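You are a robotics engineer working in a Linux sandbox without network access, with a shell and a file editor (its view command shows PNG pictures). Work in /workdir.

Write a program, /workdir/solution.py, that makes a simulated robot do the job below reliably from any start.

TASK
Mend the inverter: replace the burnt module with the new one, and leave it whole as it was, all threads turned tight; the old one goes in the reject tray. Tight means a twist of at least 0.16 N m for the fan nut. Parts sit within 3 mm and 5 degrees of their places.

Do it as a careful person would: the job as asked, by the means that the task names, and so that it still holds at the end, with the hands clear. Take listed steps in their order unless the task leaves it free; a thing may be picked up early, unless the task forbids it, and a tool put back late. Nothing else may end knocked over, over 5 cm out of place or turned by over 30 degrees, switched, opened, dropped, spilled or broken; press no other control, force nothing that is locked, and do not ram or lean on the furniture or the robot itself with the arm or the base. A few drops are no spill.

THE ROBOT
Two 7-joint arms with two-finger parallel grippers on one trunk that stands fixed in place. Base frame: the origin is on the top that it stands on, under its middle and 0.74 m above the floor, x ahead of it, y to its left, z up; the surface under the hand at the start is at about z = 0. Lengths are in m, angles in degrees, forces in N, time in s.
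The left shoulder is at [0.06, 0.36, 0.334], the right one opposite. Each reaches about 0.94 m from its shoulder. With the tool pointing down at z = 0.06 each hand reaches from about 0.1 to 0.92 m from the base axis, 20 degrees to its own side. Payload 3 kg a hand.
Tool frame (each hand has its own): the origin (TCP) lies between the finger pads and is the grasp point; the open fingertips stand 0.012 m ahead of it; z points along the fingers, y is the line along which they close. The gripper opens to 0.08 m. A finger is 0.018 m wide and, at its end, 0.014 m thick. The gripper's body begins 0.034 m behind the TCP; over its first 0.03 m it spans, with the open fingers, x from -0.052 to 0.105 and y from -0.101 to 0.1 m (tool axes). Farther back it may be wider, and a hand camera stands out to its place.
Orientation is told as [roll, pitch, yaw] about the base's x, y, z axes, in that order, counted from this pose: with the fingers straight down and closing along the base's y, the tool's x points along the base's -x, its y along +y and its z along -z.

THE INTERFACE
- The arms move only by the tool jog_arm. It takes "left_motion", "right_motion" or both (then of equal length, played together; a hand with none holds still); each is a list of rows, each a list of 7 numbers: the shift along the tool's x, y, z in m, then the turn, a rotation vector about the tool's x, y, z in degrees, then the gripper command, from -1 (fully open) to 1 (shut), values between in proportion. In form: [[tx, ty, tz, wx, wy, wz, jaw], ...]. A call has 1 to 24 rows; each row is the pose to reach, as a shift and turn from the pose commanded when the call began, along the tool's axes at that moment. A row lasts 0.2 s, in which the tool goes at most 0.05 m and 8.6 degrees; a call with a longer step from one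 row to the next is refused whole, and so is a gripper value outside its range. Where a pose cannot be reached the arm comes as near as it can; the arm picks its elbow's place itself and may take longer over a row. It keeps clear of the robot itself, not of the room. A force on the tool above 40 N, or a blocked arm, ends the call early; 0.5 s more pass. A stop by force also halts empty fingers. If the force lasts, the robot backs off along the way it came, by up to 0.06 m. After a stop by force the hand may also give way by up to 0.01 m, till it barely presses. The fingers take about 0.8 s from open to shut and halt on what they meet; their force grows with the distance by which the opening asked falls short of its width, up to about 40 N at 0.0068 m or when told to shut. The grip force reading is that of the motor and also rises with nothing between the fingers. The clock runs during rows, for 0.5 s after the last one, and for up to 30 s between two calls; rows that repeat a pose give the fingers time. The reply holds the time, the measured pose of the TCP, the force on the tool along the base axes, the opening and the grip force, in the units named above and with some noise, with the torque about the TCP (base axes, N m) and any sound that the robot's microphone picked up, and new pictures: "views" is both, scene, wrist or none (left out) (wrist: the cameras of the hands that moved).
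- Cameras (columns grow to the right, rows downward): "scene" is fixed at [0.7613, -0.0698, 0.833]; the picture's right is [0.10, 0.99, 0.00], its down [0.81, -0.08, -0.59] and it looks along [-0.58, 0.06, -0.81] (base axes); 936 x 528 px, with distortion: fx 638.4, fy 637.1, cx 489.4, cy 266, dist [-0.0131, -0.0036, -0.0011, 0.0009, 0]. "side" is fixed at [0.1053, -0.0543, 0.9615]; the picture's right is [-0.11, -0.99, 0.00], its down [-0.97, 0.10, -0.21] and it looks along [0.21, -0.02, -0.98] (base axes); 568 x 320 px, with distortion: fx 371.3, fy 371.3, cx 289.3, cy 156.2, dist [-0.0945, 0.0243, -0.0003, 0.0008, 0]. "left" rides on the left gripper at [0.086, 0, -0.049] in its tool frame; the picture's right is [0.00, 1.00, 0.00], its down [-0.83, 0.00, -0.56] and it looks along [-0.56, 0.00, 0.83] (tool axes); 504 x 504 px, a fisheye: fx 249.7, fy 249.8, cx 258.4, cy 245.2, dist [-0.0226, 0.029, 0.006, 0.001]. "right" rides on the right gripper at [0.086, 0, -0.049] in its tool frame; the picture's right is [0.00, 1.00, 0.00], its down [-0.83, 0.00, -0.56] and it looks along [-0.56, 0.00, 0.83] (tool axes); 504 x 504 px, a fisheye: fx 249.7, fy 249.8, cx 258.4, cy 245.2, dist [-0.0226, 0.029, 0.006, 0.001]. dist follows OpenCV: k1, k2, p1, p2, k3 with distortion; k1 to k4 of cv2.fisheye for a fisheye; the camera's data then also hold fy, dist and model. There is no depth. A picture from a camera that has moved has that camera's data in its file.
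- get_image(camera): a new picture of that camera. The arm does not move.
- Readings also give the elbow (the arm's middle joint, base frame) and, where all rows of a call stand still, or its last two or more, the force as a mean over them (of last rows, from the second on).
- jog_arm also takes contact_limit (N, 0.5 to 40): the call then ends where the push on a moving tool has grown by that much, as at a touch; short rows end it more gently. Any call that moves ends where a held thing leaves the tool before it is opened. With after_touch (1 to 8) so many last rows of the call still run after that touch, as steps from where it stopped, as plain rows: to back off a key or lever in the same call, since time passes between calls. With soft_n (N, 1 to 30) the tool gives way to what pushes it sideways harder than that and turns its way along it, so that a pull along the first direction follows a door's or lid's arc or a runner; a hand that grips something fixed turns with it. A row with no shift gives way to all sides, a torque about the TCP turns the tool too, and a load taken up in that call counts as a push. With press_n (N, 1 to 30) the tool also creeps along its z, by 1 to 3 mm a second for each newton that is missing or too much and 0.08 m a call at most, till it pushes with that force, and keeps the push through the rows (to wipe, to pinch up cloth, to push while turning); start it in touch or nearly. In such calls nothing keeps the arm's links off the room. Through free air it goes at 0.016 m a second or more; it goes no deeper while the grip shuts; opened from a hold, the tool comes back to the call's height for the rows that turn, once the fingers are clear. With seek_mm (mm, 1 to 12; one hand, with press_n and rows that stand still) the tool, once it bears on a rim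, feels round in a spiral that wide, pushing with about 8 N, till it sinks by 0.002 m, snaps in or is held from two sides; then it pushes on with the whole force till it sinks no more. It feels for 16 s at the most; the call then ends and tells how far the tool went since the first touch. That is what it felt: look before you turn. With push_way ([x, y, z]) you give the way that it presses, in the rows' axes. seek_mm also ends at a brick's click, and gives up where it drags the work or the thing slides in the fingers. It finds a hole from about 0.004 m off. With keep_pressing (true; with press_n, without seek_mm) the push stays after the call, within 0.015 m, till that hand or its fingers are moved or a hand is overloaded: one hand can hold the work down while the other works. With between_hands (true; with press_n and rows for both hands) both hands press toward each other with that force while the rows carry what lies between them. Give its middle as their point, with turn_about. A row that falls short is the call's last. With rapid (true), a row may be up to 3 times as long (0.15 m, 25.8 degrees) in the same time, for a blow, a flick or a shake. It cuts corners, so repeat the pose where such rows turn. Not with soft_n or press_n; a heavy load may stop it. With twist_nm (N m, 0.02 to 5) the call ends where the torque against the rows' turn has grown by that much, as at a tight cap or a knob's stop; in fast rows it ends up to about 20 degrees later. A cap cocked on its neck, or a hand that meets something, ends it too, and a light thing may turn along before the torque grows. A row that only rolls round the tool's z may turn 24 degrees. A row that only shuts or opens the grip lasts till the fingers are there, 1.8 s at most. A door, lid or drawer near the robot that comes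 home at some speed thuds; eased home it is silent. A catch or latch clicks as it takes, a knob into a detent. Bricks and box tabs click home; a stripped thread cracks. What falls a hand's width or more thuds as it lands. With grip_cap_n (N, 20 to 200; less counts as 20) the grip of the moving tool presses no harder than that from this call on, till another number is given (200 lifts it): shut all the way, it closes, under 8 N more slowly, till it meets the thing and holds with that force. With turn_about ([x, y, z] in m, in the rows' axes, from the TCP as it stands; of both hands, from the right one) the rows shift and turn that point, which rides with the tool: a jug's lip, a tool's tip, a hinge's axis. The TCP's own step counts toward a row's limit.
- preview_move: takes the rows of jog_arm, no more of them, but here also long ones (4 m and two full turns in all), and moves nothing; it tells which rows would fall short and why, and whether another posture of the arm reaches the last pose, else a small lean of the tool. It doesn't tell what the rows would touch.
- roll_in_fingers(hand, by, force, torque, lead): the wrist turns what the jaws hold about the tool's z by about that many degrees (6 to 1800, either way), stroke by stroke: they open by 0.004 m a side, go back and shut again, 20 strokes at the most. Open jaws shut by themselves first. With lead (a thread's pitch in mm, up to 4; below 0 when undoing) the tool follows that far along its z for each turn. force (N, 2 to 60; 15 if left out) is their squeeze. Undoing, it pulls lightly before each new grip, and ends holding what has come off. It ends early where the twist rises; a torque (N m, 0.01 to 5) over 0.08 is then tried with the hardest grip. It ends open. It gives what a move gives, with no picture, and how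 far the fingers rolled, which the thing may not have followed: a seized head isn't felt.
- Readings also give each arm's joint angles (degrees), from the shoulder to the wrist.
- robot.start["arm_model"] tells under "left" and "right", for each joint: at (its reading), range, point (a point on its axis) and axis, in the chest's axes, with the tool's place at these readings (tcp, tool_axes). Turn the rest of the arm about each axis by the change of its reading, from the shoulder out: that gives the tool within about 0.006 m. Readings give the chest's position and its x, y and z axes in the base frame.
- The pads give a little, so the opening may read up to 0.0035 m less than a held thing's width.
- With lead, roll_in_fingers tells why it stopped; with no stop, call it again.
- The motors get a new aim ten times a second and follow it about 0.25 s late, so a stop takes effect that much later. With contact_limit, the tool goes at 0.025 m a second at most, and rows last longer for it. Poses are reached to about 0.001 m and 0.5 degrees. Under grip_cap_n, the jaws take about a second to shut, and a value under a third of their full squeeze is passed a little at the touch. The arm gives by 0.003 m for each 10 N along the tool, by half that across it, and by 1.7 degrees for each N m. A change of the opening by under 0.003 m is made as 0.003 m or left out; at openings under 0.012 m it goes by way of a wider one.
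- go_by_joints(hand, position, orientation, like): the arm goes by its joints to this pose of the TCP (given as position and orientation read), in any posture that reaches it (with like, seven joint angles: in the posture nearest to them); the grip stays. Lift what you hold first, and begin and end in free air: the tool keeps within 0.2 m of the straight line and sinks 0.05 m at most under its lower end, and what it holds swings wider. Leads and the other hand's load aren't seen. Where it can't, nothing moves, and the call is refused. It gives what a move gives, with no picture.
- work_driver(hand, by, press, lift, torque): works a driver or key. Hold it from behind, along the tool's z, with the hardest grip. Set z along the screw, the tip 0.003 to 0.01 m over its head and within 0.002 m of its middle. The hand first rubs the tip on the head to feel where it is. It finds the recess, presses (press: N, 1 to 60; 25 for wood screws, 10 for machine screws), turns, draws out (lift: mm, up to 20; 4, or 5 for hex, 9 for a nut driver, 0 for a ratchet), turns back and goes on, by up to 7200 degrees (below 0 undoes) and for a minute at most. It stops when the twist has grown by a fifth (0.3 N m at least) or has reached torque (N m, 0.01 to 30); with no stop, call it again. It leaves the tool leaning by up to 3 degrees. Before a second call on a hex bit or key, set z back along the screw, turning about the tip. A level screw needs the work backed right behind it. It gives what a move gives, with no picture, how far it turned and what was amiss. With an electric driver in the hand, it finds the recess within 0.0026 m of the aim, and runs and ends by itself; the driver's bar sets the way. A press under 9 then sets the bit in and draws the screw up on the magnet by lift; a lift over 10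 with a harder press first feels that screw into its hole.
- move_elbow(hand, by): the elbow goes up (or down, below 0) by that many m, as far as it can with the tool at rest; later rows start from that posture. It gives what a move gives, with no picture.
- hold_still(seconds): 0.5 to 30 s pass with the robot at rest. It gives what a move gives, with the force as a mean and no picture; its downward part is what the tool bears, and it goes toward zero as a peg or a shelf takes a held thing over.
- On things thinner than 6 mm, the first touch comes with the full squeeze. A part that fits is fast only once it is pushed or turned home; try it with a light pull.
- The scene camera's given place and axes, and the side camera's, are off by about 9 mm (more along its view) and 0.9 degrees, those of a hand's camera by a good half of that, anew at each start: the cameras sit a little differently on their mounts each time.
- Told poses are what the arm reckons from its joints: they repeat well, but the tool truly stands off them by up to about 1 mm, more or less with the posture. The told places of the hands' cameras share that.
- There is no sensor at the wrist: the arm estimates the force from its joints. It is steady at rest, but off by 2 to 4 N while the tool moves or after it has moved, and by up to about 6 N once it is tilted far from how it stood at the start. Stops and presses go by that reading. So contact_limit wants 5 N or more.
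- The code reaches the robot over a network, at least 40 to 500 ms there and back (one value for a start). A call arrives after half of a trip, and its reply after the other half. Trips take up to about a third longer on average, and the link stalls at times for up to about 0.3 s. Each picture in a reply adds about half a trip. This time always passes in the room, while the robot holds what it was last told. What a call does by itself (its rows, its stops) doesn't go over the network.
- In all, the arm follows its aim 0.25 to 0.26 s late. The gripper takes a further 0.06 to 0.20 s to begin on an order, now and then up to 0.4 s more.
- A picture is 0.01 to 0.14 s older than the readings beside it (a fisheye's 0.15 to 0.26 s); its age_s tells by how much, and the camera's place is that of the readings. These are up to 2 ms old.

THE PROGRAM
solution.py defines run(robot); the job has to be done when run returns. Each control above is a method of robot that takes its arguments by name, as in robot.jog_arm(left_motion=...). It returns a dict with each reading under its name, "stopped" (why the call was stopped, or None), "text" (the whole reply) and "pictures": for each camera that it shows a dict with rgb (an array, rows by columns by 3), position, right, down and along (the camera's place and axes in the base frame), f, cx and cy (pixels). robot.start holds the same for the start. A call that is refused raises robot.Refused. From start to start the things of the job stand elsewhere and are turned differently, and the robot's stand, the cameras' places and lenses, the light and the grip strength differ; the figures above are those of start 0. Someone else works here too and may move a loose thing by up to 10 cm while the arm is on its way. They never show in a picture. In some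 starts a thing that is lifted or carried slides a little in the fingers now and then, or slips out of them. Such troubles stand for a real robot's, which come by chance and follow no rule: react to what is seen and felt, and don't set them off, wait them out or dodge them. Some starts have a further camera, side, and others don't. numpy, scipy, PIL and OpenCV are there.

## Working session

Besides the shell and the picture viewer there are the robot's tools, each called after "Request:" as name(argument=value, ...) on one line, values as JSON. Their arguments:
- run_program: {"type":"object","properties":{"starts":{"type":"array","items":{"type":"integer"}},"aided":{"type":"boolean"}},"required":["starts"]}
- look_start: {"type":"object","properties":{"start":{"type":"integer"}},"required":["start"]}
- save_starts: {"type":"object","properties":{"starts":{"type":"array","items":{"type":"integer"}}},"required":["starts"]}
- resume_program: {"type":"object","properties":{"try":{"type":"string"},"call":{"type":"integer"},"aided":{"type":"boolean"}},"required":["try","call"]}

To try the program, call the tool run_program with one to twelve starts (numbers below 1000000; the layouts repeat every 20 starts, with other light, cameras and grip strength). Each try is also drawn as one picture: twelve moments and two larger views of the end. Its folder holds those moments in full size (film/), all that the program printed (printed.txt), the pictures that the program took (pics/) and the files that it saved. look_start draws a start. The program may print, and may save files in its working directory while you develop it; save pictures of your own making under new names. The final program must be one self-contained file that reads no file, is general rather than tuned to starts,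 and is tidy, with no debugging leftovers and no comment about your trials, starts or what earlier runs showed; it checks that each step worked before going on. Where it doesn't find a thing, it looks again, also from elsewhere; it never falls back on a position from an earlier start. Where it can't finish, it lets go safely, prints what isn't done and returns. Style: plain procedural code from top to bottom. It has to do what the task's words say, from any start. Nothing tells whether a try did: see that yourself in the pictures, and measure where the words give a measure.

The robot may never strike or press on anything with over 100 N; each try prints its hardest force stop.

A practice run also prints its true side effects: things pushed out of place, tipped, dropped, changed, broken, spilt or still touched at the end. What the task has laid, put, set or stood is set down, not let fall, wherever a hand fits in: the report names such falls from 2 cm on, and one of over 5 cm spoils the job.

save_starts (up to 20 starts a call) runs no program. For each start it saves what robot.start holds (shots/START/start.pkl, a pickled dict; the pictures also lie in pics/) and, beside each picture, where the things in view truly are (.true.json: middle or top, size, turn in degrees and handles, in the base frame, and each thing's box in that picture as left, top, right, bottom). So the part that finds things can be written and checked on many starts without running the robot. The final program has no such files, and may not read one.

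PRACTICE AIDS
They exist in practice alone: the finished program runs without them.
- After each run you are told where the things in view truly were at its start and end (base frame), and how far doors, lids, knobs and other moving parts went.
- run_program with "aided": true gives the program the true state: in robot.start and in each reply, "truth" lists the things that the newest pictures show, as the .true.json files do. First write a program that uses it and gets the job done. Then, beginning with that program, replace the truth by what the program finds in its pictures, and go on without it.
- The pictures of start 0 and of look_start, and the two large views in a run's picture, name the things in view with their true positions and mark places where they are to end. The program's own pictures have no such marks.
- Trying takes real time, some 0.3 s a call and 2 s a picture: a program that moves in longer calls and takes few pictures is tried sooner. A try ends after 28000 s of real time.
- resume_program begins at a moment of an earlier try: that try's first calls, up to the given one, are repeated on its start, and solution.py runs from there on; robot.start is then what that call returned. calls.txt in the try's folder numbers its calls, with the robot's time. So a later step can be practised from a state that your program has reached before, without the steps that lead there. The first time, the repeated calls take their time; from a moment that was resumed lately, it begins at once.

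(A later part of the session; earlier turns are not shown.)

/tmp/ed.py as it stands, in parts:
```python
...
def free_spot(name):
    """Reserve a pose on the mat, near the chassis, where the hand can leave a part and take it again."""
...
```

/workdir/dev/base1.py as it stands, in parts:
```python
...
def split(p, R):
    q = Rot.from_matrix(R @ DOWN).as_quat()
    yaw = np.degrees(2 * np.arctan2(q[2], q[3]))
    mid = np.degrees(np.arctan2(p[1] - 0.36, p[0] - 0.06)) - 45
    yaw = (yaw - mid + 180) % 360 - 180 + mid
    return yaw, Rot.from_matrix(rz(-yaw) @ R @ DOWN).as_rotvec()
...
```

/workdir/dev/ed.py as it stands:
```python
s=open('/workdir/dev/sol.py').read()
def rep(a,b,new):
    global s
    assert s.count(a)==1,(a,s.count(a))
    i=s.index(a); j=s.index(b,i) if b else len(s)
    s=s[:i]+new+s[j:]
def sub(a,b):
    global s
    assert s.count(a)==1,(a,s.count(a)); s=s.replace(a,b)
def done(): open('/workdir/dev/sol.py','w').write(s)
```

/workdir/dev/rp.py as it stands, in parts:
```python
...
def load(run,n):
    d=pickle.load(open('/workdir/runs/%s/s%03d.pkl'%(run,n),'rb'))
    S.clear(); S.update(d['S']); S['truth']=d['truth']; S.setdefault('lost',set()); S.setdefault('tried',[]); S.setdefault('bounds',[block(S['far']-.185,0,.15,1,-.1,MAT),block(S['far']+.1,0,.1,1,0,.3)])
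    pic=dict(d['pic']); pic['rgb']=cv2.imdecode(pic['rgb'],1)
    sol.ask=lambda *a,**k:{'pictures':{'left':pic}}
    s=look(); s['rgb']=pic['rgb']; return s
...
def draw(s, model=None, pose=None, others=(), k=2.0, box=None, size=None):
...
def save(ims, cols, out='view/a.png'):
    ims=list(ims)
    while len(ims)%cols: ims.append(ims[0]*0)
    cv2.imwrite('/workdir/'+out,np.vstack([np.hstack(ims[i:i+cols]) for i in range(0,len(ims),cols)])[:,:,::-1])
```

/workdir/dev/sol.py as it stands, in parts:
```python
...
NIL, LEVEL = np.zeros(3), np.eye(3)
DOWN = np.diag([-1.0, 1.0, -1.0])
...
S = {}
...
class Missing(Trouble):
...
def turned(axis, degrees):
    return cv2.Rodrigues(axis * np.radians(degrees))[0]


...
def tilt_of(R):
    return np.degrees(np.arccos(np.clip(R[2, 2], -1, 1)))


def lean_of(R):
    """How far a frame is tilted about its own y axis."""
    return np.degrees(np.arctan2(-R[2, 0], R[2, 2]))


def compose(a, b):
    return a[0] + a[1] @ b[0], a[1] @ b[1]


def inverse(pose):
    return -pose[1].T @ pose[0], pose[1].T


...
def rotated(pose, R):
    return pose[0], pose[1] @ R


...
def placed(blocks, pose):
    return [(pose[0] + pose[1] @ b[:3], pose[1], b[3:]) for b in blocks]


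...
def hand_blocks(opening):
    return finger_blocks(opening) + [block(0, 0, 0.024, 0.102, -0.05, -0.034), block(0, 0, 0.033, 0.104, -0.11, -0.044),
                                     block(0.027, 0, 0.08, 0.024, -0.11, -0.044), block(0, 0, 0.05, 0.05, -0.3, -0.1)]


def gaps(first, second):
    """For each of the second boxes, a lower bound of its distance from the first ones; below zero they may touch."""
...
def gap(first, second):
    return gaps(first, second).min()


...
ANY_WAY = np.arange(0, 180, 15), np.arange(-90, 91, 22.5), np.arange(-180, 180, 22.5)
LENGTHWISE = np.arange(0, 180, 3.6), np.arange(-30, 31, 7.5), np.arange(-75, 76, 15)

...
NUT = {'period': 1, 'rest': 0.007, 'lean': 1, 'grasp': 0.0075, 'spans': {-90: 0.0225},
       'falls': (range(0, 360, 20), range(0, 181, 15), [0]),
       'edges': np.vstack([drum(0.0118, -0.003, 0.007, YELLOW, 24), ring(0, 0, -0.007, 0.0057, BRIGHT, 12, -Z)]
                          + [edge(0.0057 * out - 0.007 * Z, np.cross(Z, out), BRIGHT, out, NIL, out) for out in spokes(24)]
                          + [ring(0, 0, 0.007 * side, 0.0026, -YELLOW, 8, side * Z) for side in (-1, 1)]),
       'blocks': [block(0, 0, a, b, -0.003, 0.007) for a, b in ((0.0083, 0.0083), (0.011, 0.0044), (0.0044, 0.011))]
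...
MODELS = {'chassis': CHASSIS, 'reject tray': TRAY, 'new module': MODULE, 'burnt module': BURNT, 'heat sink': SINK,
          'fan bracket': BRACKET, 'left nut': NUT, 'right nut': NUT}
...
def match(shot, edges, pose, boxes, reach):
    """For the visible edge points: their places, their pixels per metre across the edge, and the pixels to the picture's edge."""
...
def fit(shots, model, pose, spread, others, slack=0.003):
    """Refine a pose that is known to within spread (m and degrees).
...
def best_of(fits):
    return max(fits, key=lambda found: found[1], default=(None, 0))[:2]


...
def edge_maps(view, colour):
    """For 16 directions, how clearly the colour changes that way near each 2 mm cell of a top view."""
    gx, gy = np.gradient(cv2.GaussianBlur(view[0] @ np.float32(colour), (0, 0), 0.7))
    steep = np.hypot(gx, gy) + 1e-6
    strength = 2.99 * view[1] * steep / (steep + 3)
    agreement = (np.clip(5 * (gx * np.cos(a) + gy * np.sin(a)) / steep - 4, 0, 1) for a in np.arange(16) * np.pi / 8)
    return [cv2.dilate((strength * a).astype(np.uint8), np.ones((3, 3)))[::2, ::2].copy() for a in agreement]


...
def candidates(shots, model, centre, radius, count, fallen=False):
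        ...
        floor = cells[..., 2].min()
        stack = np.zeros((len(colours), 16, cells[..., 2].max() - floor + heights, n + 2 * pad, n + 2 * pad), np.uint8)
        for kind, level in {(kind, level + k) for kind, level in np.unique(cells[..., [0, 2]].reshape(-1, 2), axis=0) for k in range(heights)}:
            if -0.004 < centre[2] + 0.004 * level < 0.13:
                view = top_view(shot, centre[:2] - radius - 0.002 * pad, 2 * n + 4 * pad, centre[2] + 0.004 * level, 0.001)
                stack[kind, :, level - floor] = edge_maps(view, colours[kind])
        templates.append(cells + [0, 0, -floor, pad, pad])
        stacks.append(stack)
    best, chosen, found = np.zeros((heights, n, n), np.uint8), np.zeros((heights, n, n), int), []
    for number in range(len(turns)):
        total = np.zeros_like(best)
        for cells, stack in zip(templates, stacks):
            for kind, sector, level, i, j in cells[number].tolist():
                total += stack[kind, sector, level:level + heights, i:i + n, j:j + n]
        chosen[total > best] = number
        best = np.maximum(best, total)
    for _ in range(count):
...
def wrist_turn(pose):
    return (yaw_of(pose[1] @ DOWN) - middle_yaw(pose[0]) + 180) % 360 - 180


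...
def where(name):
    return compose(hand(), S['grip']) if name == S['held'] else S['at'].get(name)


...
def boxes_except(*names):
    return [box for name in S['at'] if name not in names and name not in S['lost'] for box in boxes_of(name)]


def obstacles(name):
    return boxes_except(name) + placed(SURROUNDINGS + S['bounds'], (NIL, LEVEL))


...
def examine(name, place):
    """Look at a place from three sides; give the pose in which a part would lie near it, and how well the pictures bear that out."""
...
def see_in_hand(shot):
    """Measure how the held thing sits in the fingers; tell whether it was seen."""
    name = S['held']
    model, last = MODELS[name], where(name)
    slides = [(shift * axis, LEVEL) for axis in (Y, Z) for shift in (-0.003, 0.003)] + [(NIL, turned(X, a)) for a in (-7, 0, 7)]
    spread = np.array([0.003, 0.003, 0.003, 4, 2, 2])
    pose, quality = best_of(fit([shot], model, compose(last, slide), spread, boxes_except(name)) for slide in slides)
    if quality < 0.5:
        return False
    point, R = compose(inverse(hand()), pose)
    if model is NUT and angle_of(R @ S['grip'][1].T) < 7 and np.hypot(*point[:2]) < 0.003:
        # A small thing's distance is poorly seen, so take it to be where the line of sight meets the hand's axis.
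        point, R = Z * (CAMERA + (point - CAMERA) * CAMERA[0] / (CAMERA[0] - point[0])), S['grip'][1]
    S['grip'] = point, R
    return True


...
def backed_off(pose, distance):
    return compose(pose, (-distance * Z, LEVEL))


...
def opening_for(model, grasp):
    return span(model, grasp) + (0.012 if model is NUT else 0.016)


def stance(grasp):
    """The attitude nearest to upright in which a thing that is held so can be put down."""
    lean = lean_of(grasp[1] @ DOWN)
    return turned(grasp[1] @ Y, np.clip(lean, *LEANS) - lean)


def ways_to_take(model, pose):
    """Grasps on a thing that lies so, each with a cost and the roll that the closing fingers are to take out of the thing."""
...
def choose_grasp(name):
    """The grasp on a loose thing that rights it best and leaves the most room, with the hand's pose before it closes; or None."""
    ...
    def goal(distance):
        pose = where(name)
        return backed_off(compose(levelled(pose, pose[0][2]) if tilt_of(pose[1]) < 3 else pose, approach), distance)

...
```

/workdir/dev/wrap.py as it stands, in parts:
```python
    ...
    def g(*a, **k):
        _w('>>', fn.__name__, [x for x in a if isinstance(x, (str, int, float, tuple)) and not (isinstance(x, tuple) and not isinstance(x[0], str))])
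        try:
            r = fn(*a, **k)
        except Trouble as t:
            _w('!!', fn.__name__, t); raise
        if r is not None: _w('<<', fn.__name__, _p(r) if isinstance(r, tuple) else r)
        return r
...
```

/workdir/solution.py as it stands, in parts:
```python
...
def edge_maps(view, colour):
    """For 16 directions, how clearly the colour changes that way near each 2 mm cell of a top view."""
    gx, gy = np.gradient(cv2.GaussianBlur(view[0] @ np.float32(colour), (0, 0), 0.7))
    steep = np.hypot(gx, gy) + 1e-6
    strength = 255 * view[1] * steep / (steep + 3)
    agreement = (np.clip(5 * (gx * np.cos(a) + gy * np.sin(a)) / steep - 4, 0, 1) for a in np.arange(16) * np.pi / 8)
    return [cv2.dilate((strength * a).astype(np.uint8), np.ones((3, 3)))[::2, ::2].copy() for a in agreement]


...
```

```bash
cd /workdir/dev && python - <<'E'
from ed import *
sub("strength = 2.99 * view[1] * steep / (steep + 3)","strength = 255 * view[1] * steep / (steep + 3)")
sub("np.zeros((heights, n, n), np.uint8)","np.zeros((heights, n, n), np.uint16)")
sub("LENGTHWISE = np.arange(0, 180, 3.6), np.arange(-30, 31, 7.5), np.arange(-75, 76, 15)","LENGTHWISE = np.arange(0, 180, 4), np.arange(-30, 31, 10), np.arange(-75, 76, 15)")
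done()
E
cat > t15.py <<'E'
from rp import *
import re
ims=[]
for run in ('023_start2','023_start10','023_start0','023_start16'):
    L=open('/workdir/runs/%s/log.txt'%run).read().split('\n'); got=[]
    for i,l in enumerate(L):
        if l.startswith('  shot') and re.match(r'  inhand (left nut|right nut|burnt)',L[i+1]): got.append((('burnt' in L[i+1]),int(l.split()[1])))
    for b,n in [got[0],got[3],got[-1],[g for g in got if g[0]][0]]:
        s=load(run,n); Q.clear(); see_in_hand(s); name=S['held']; print(run,n,max(Q))
        pose=best_of(sol.fit([s],MODELS[name],where(name),np.array([.003,.003,.003,4,2,2]),boxes_except(name)) for _ in [0])[0]
        ims.append(draw(s,MODELS[name],pose,boxes_except(name),k=2 if b else 3,size=150 if b else 100))
save(ims,4)
E
python t15.py
```

```text
023_start2 8 0.62
023_start2 48 0.72
023_start2 83 0.75
023_start2 24 0.61
023_start10 8 0.57
023_start10 47 0.79
023_start10 63 0.66
023_start10 24 0.87
023_start0 8 0.69
023_start0 55 0.78
023_start0 74 0.78
023_start0 24 0.64
023_start16 8 0.81
023_start16 43 0.75
023_start16 66 0.78
023_start16 24 0.48
```

View /workdir/view/a.png

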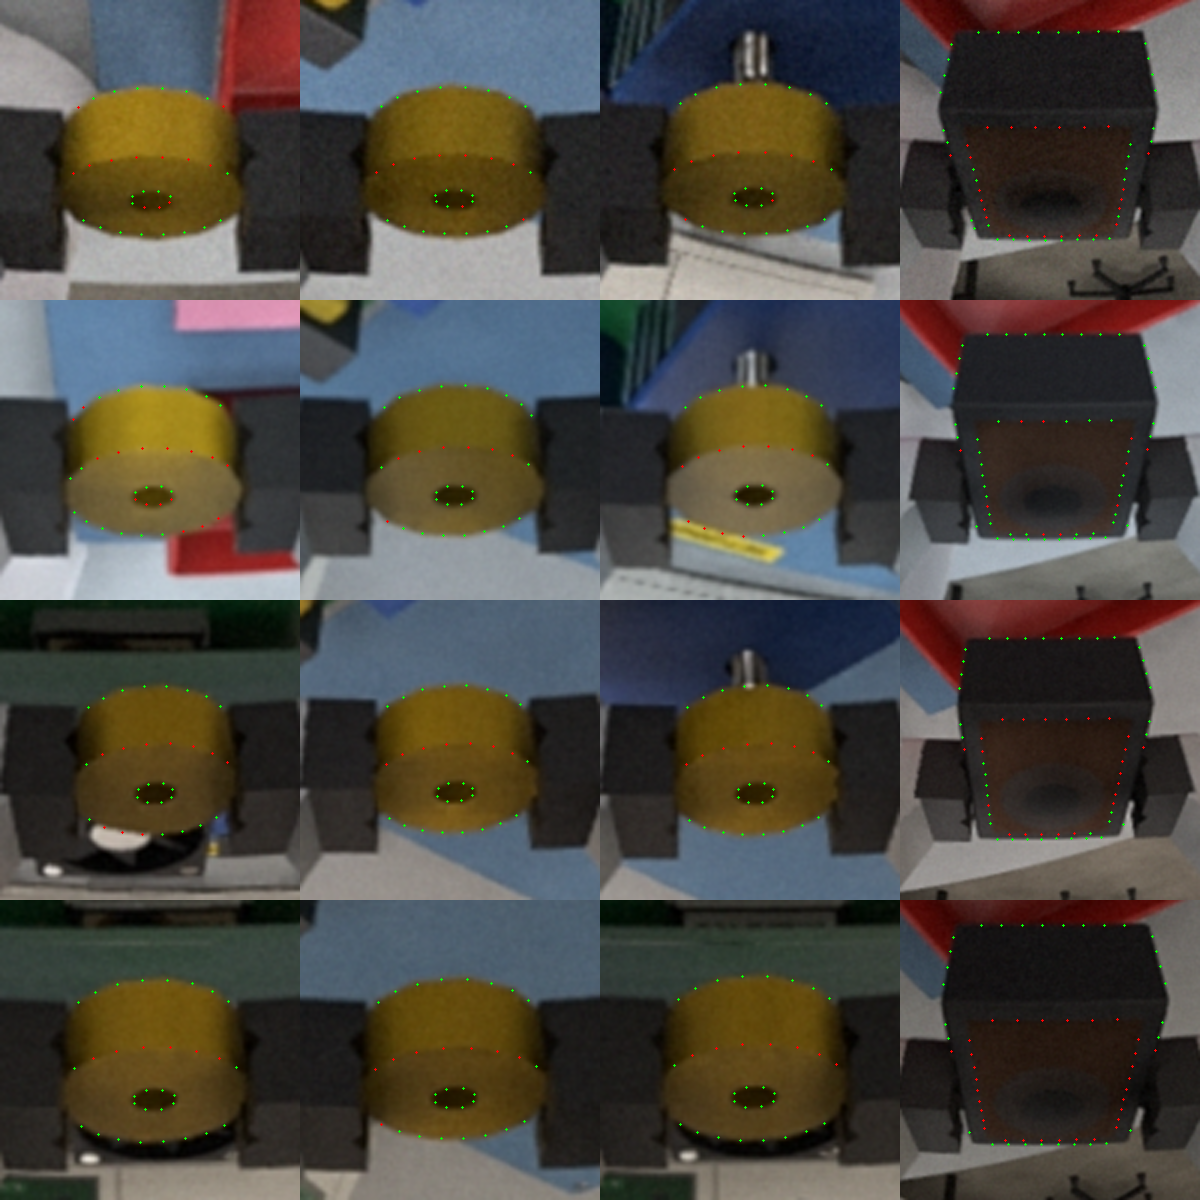

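```bash
cd /workdir/dev && python - <<'E'
from ed import *
sub("    if quality < 0.5:\n        return False\n    point, R","    if quality < 0.42:\n        return False\n    point, R")
done()
E
cat > t16.py <<'E'
from rp import *
cases=[('13','new module',8,(0.395,-0.109,0.018),0),('13','left nut',13,(.354,.107,.09),0),('13','right nut',18,(.307,-.044,.029),0),('13','fan bracket',23,(.347,.019,.091),5),
('14','left nut',10,(.325,.128,.015),0),('14','right nut',15,(.294,-.154,.019),90),('14','fan bracket',20,(.344,-.009,.069),53),('3','new module',8,(.287,-.075,.026),18),('3','left nut',13,(.21,.077,.015),180),
('3','right nut',18,(.26,-.024,.029),0),('3','fan bracket',23,(.301,.022,.091),5),('7','new module',8,(.268,-.164,.022),8),('7','left nut',13,(.354,.057,.09),0),('7','right nut',18,(.409,-.242,.015),0)]
sol.straighten=lambda:None
def prep(st,n):
    shots=[load('024_start'+st,n+k) for k in range(3)]; it=iter(shots); sol.look_from=lambda v:next(it)
    S['at']={k:v for k,v in S['at'].items() if k in S['fitted'] or k in('chassis','reject tray')}
    S['held']=None
if sys.argv[1]=='true':
  for st,name,n,p,tilt in cases:
    prep(st,n); p=np.array(p); t0=time.time(); pose,sup=examine(name,p+[.02,-.02,0]); t1=time.time()
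    S['at'][name]=pose; ch=choose_grasp(name); t2=time.time()
    out='none'
    if ch:
        g,a=ch; goal=compose(where(name),a); M=goal[1]@DOWN
        out='lean %.0f roll %.0f wrist %.0f rel %.0f tcp z %.1f stance %.0f room %.1f'%(lean_of(M),np.degrees(np.arcsin(M[2,1])),wrist_turn(goal),lean_of(g[1]@DOWN),goal[0][2]*1e3,tilt_of(stance(g)),1e3*gap(placed(hand_blocks(opening_for(MODELS[name],g)),goal),obstacles(name)))
        S['held']=name; S['grip']=inverse(g)
        try: sp=free_spot(name); out+=' spot %s'%sp[0].round(3)
        except Trouble as e: out+=' NO SPOT'
    print(st,name,tilt,np.round((pose[0]-p)*1e3),round(tilt_of(pose[1])),round(sup),'%.0fs %.1fs %.1fs'%(t1-t0,t2-t1,time.time()-t2),out,flush=True)
else:
  for st,_,n,p,tilt in cases[1:4]+cases[6:7]+cases[9:10]+cases[12:]:
    for name in ('new module','left nut'):
        prep(st,n); c=np.array(S['reading']['left_position']); S['fitted'].discard('burnt module'); S['at'].pop('burnt module')
        pose,sup=examine(name,c); print(st,n,name,pose and pose[0].round(3),round(sup),[(t['name'],t['centre']) for t in S['truth'] if pose and 'centre' in t and np.linalg.norm(t['centre']-pose[0])<.01],flush=True)
E
(timeout 560 python t16.py false > /tmp/a.txt 2>&1 &) ; timeout 560 python t16.py true; cat /tmp/a.txt
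```

```text
13 new module 0 [-0. -0.  0.] 2 135 21s 0.1s 1.0s lean -1 roll -1 wrist -149 rel -0 tcp z 32.4 stance 0 room 9.3 spot [0.45  0.2   0.018]
13 left nut 0 [-0. -0. -0.] 1 89 6s 0.6s 0.1s lean 1 roll -0 wrist -28 rel -0 tcp z 97.3 stance 0 room 4.8 spot [0.26  0.04  0.015]
13 right nut 0 [-0.  0. -0.] 2 78 5s 0.2s 0.0s lean -15 roll 0 wrist 112 rel -17 tcp z 39.2 stance 0 room 1.8 spot [0.26  0.11  0.015]
13 fan bracket 5 [ 0. -0.  0.] 5 144 61s 0.1s 0.1s lean -5 roll -0 wrist 5 rel -0 tcp z 99.6 stance 0 room 9.5 spot [ 0.42  -0.15   0.017]
14 left nut 0 [ 0. -0. -0.] 3 81 5s 0.2s 1.1s lean -15 roll 2 wrist -22 rel -17 tcp z 25.0 stance 0 room -0.5 spot [ 0.21  -0.07   0.015]
14 right nut 90 [-0. -1.  0.] 91 53 7s 0.3s 7.3s lean 0 roll 0 wrist 56 rel 91 tcp z 26.6 stance 43 room 4.6 spot [0.4   0.35  0.018]
14 fan bracket 53 [ 0. -0. -0.] 54 100 54s 0.1s 0.0s none
3 new module 18 [ 0. -0. -0.] 17 128 20s 0.1s 1.0s lean 15 roll -9 wrist -14 rel -0 tcp z 39.2 stance 0 room 7.2 spot [0.38  0.39  0.018]
3 left nut 180 [-0. -0.  0.] 178 88 4s 0.1s 3.7s lean -28 roll -1 wrist 97 rel 151 tcp z 24.7 stance 103 room -1.4 spot [ 0.2  -0.13  0.02]
3 right nut 0 [ 0. -0. -0.] 1 81 5s 0.3s 0.1s lean 48 roll -0 wrist -30 rel 47 tcp z 39.9 stance 0 room 1.2 spot [ 0.21  -0.08   0.015]
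3 fan bracket 5 [ 0. -0. -0.] 5 203 46s 0.0s 0.0s lean -5 roll 0 wrist 9 rel -0 tcp z 99.1 stance 0 room 9.3 spot [ 0.4   -0.12   0.017]
7 new module 8 [-0.  0. -1.] 7 132 14s 0.0s 0.3s lean 7 roll 2 wrist -52 rel -0 tcp z 35.2 stance 0 room 10.5 spot [0.44  0.14  0.018]
7 left nut 0 [ 0.  0. -0.] 1 95 4s 0.2s 0.1s lean -0 roll 1 wrist -15 rel -0 tcp z 97.3 stance 0 room 4.9 spot [ 0.26  -0.01   0.015]
7 right nut 0 [-1. -1. -1.] 2 88 3s 0.2s 0.0s lean -2 roll 0 wrist -32 rel -0 tcp z 21.8 stance 0 room -0.8 spot [0.26  0.06  0.015]
13 13 new module [0.353 0.044 0.091] 15 [('fan bracket', [0.354, 0.045, 0.084])]
13 13 left nut [0.354 0.107 0.09 ] 90 [('fan nut', [0.354, 0.107, 0.09])]
13 18 new module [ 0.356 -0.041  0.06 ] 10 []
13 18 left nut [ 0.307 -0.044  0.029] 79 [('fan nut', [0.307, -0.044, 0.029])]
13 23 new module [0.342 0.019 0.092] 20 [('fan bracket', [0.347, 0.019, 0.091])]
13 23 left nut [0.348 0.089 0.086] 82 [('fan nut', [0.348, 0.089, 0.085])]
14 20 new module [0.301 0.023 0.078] 24 []
14 20 left nut [0.363 0.058 0.043] 7 []
3 18 new module [ 0.287 -0.076  0.026] 125 [('new module', [0.287, -0.075, 0.026])]
3 18 left nut [ 0.26  -0.024  0.029] 80 [('fan nut', [0.26, -0.024, 0.029])]
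7 13 new module [ 0.353 -0.005  0.091] 23 [('fan bracket', [0.354, -0.005, 0.084])]
7 13 left nut [0.354 0.057 0.09 ] 94 [('fan nut', [0.354, 0.057, 0.09])]
7 18 new module [ 0.425 -0.082  0.021] 5 []
7 18 left nut None 0 []
```

```bash
cd /workdir/dev && cat > t17.py <<'E'
from rp import *
def prep(st,n):
    shots=[load('024_start'+st,n+k) for k in range(3)]
    S['at']={k:v for k,v in S['at'].items() if k in S['fitted'] or k in('chassis','reject tray')}
    S['held']=None; return shots
for st,n,name,p,Rs in (('14',20,'fan bracket',(.344,-.009,.069),[turned(Z,3)@turned(Y,53)]),('14',15,'right nut',(.294,-.154,.019),[turned(Z,215)@turned(X,90)])):
    shots=prep(st,n); model=MODELS[name]
    f=sol.fit(shots,model,(np.array(p),Rs[0]),np.array([.005,.005,.005,15,15,15]),boxes_except(name),.005); print(f)
    S['at'][name]=f[0]; around=obstacles(name); up=f[0][1][2]
    spin=np.degrees(np.arctan2(-up[0], up[1])) if model is NUT else 0
    for flip in (0,180):
        pose=rotated(f[0],turned(Z,flip+spin))
        for cost,g,rel in ways_to_take(model,pose):
            a=compose((NIL,rel),g); goal=compose(pose,a); b=hand_blocks(opening_for(model,g)); M=goal[1]@DOWN
            r=gaps(placed(b,goal)+placed(b,backed_off(goal,.03)),around); k=r.argmin(); hb=gaps([around[k]],placed(b,goal))
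            if r.min()>-.012: print(flip,'cost %.3f lean %.0f roll %.0f wrist %.0f room %.1f'%(cost,lean_of(M),np.degrees(np.arcsin(M[2,1])),wrist_turn(goal),r.min()*1e3),around[k][0].round(3),around[k][2],hb.argmin())
E
python t17.py
```

```text
((array([ 0.34414367, -0.00928516,  0.06916754]), array([[ 0.60558254, -0.0464555 ,  0.79442537],
       [ 0.07875862,  0.99689219, -0.00174179],
       [-0.79187554,  0.06362264,  0.60735928]])), np.float64(0.6871165644171779), np.int64(346))
((array([ 0.29372295, -0.15471502,  0.01917784]), array([[-0.80915944,  0.04463764, -0.58589119],
       [-0.58388878,  0.05064464,  0.81025244],
       [ 0.06584   ,  0.9977187 , -0.01491617]])), np.float64(0.7142857142857143), np.int64(152))
0 cost 0.134 lean 0 roll 0 wrist -124 room 4.7 [ 0.325  0.    -0.046] [0.15  1.    0.054] 0
0 cost 0.146 lean 0 roll 0 wrist -124 room 7.6 [ 0.328 -0.005  0.06 ] [0.001  0.074  0.0149] 7
0 cost 0.158 lean 0 roll 0 wrist -124 room 7.6 [ 0.328 -0.005  0.06 ] [0.001  0.074  0.0149] 7
0 cost 0.165 lean -15 roll 0 wrist -124 room 2.2 [ 0.325  0.    -0.046] [0.15  1.    0.054] 0
0 cost 0.177 lean -15 roll 0 wrist -124 room 5.2 [ 0.325  0.    -0.046] [0.15  1.    0.054] 0
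0 cost 0.189 lean -15 roll 0 wrist -124 room 8.2 [ 0.325  0.    -0.046] [0.15  1.    0.054] 0
0 cost 0.105 lean 15 roll 0 wrist -124 room -8.9 [ 0.304 -0.005  0.076] [0.025  0.074  0.0015] 7
0 cost 0.117 lean 15 roll 0 wrist -124 room -8.1 [ 0.304 -0.005  0.076] [0.025  0.074  0.0015] 7
0 cost 0.129 lean 15 roll 0 wrist -124 room -7.3 [ 0.304 -0.005  0.076] [0.025  0.074  0.0015] 7
0 cost 0.193 lean -28 roll 0 wrist -124 room -2.4 [ 0.347 -0.324  0.021] [0.003 0.054 0.015] 8
0 cost 0.205 lean -28 roll 0 wrist -124 room -2.4 [ 0.347 -0.324  0.021] [0.003 0.054 0.015] 8
0 cost 0.217 lean -28 roll 0 wrist -124 room -2.4 [ 0.347 -0.324  0.021] [0.003 0.054 0.015] 8
180 cost 0.094 lean -0 roll -0 wrist 56 room 4.7 [ 0.325  0.    -0.046] [0.15  1.    0.054] 0
180 cost 0.106 lean -0 roll -0 wrist 56 room 7.6 [ 0.328 -0.005  0.06 ] [0.001  0.074  0.0149] 7
180 cost 0.118 lean -0 roll -0 wrist 56 room 7.6 [ 0.328 -0.005  0.06 ] [0.001  0.074  0.0149] 7
180 cost 0.065 lean -15 roll -0 wrist 56 room -8.9 [ 0.304 -0.005  0.076] [0.025  0.074  0.0015] 7
180 cost 0.077 lean -15 roll -0 wrist 56 room -8.1 [ 0.304 -0.005  0.076] [0.025  0.074  0.0015] 7
180 cost 0.089 lean -15 roll -0 wrist 56 room -7.3 [ 0.304 -0.005  0.076] [0.025  0.074  0.0015] 7
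180 cost 0.125 lean 15 roll -0 wrist 56 room 2.2 [ 0.325  0.    -0.046] [0.15  1.    0.054] 0
180 cost 0.137 lean 15 roll -0 wrist 56 room 5.2 [ 0.325  0.    -0.046] [0.15  1.    0.054] 3
180 cost 0.149 lean 15 roll -0 wrist 56 room 8.2 [ 0.325  0.    -0.046] [0.15  1.    0.054] 3
180 cost 0.157 lean 30 roll -0 wrist 56 room 0.3 [ 0.325  0.    -0.046] [0.15  1.    0.054] 3
180 cost 0.169 lean 30 roll -0 wrist 56 room 3.3 [ 0.325  0.    -0.046] [0.15  1.    0.054] 0
180 cost 0.181 lean 30 roll -0 wrist 56 room 6.3 [ 0.325  0.    -0.046] [0.15  1.    0.054] 0
180 cost 0.195 lean 48 roll -0 wrist 56 room -10.5 [ 0.286 -0.273  0.022] [0.0647 0.003  0.015 ] 7
180 cost 0.207 lean 48 roll -0 wrist 56 room -7.5 [ 0.286 -0.273  0.022] [0.0647 0.003  0.015 ] 7
180 cost 0.219 lean 48 roll -0 wrist 56 room -4.5 [ 0.286 -0.273  0.022] [0.0647 0.003  0.015 ] 7
```

```bash
cd /workdir/dev && sed -i 's/if r.min()>-.012: print/if model is BRACKET and r.min()>-.04: print/' t17.py && python t17.py | head -40
```

```text
((array([ 0.34414367, -0.00928516,  0.06916754]), array([[ 0.60558254, -0.0464555 ,  0.79442537],
       [ 0.07875862,  0.99689219, -0.00174179],
       [-0.79187554,  0.06362264,  0.60735928]])), np.float64(0.6871165644171779), np.int64(346))
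0 cost 0.025 lean -28 roll -32 wrist 22 room -32.3 [0.61 0.   0.15] [0.1  1.   0.15] 9
0 cost 0.037 lean -28 roll -32 wrist 23 room -31.3 [0.61 0.   0.15] [0.1  1.   0.15] 9
0 cost 0.049 lean -28 roll -32 wrist 23 room -30.3 [0.61 0.   0.15] [0.1  1.   0.15] 9
180 cost 0.013 lean 30 roll 32 wrist -157 room -28.7 [0.61 0.   0.15] [0.1  1.   0.15] 9
180 cost 0.025 lean 30 roll 32 wrist -157 room -27.6 [0.61 0.   0.15] [0.1  1.   0.15] 9
180 cost 0.037 lean 30 roll 32 wrist -157 room -26.6 [0.61 0.   0.15] [0.1  1.   0.15] 9
((array([ 0.29372295, -0.15471502,  0.01917784]), array([[-0.80915944,  0.04463764, -0.58589119],
       [-0.58388878,  0.05064464,  0.81025244],
       [ 0.06584   ,  0.9977187 , -0.01491617]])), np.float64(0.7142857142857143), np.int64(152))
```

```bash
cd /workdir; ls; ls dev; wc dev/sol.py; cat dev/wrap.py; cat dev/ed.py
```

```text
dev
pics
runs
shots
solution.py
start0
view
base0.py
base1.py
cal0.pkl
cal1.pkl
cam.py
dump.py
dv.py
ed.py
ex1.py
ex10.py
ex11.py
ex12.py
ex13.py
ex14.py
ex15.py
ex16.py
ex17.py
ex2.py
ex3.py
ex4.py
ex5.py
ex6.py
ex7.py
ex8.py
ex9.py
h_drop1.py
kin.py
ld.py
lg.sh
logs.py
mont.py
rp.py
sol.py
sol_021.py
sol_024.py
t1.py
t10.py
t11.py
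t12.py
t13.py
t14.py
t15.py
t16.py
t17.py
t2.py
t3.py
t4.py
t5.py
t6.py
t7.py
t8.py
t9.py
tight.py
vis.py
wrap.py
 1205  7202 54692 dev/sol.py


# ---- dev wrapper ----
import pickle, time, sys, traceback
_f = open('log.txt', 'a', buffering=1)
_N = [0, 0]
def _w(*a): print(*a, file=_f)
def _r(x, n=4): return np.round(np.array(x, float), n).tolist()
def _p(pose): return '%s y%.1f t%.1f' % (_r(pose[0] * 1000, 1), yaw_of(pose[1]), tilt_of(pose[1]))
_ask = ask
def ask(control, **a):
    r = _ask(control, **a)
    _N[0] += 1
    if control == 'get_image':
        _N[1] += 1
        S['truth'] = r.get('truth', [])
        pic = {k: v for k, v in r['pictures']['left'].items()}
        pic['rgb'] = cv2.imencode('.png', pic['rgb'])[1]
        with open('s%03d.pkl' % _N[1], 'wb') as f:
            pickle.dump({'pic': pic, 'truth': S['truth'], 'S': {k: ({a: b for a, b in v.items() if a != 'pictures'} if k == 'reading' else v) for k, v in S.items() if k != 'robot'}}, f)
        _w('  shot', _N[1])
    elif control == 'preview_move':
        _w('  preview', [l[:200] for l in r['text'].split('\n')][:2])
    else:
        extra = [l[:220] for l in r['text'].split('\n') if not l.startswith(('left', 'right', 'chest', 'time_s'))]
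        _w('%d t%.0f %s n%d %s %s F%s T%s w%.1f %s %s %s' % (_N[0], r['time_s'], control[:3], len(a.get('left_motion', [])), _r(np.array(r['left_position']) * 1000, 1), r['left_orientation'], r['left_force'], r['left_ft_torque'][2], r['left_gripper_width'] * 1000, r['left_gripper_force'], str(np.round(r['left_joint angles']).astype(int).tolist()).replace(' ', ''), extra or ''))
    return r
_TN = {'chassis': 'inverter chassis', 'heat sink': 'finned heat sink', 'left nut': 'fan nut', 'right nut': 'fan nut'}
def _err(name):
    pose = where(name)
    c = [t for t in S.get('truth', []) if t['name'] == _TN.get(name, name) and 'centre' in t]
    if not c or pose is None: return ''
    p = pose[0] + (pose[1] @ [0.018, 0, 0.047] if name == 'chassis' else 0)
    t = min(c, key=lambda t: np.linalg.norm(t['centre'] - p))
    return 'err %s yaw %s tilt %s' % (_r((p - t['centre']) * 1000, 1), t['yaw'] + 90, t.get('tilt'))
_Q = []
_fit = fit
def fit(*a, **k):
    r = _fit(*a, **k); _Q.append(round(float(r[1]), 2)); return r
_see = see
def see(name, shot, radius):
    _Q.clear(); t0 = time.process_time(); ok = _see(name, shot, radius)
    _w('  see', name, radius, ok, sorted(_Q)[::-1][:4], _p(where(name)) if ok else '', _err(name), '%.1fs' % (time.process_time() - t0))
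    return ok
_sih = see_in_hand
def see_in_hand(shot):
    _Q.clear(); ok = _sih(shot)
    d = compose(grasp_on(MODELS[S['held']]), S['grip'])
    _w('  inhand', S['held'], ok, sorted(_Q)[::-1][:4], 'slide', _r(d[0] * 1000, 1), _r(Rot.from_matrix(d[1]).as_rotvec(degrees=True), 1), _p(where(S['held'])), _err(S['held']))
    return ok
def _traced(fn):
    def g(*a, **k):
        _w('>>', fn.__name__, [x for x in a if isinstance(x, (str, int, float, tuple)) and not (isinstance(x, tuple) and not isinstance(x[0], str))])
        try:
            r = fn(*a, **k)
        except Trouble as t:
            _w('!!', fn.__name__, t); raise
        if r is not None: _w('<<', fn.__name__, _p(r) if isinstance(r, tuple) else r)
        return r
    return g
for _n in 'survey calibrate take_off reject fit_part run_down start_nut stalls inspect withdraw free_spot choose_grasp line_up press_home set_down holds_on place_in_tray check_seated lay_aside put_down_here'.split():
    if _n in globals(): globals()[_n] = _traced(globals()[_n])
_run = run
def run(robot):
    try:
        _run(robot)
    except Exception:
        _w(traceback.format_exc()); raise
    _w('mount', _r(S['mount'][:3] * 1000, 2), _r(np.degrees(S['mount'][3:]), 2))
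    print('time', S['reading']['time_s'])
s=open('/workdir/dev/sol.py').read()
def rep(a,b,new):
    global s
    assert s.count(a)==1,(a,s.count(a))
    i=s.index(a); j=s.index(b,i) if b else len(s)
    s=s[:i]+new+s[j:]
def sub(a,b):
    global s
    assert s.count(a)==1,(a,s.count(a)); s=s.replace(a,b)
def done(): open('/workdir/dev/sol.py','w').write(s)
```

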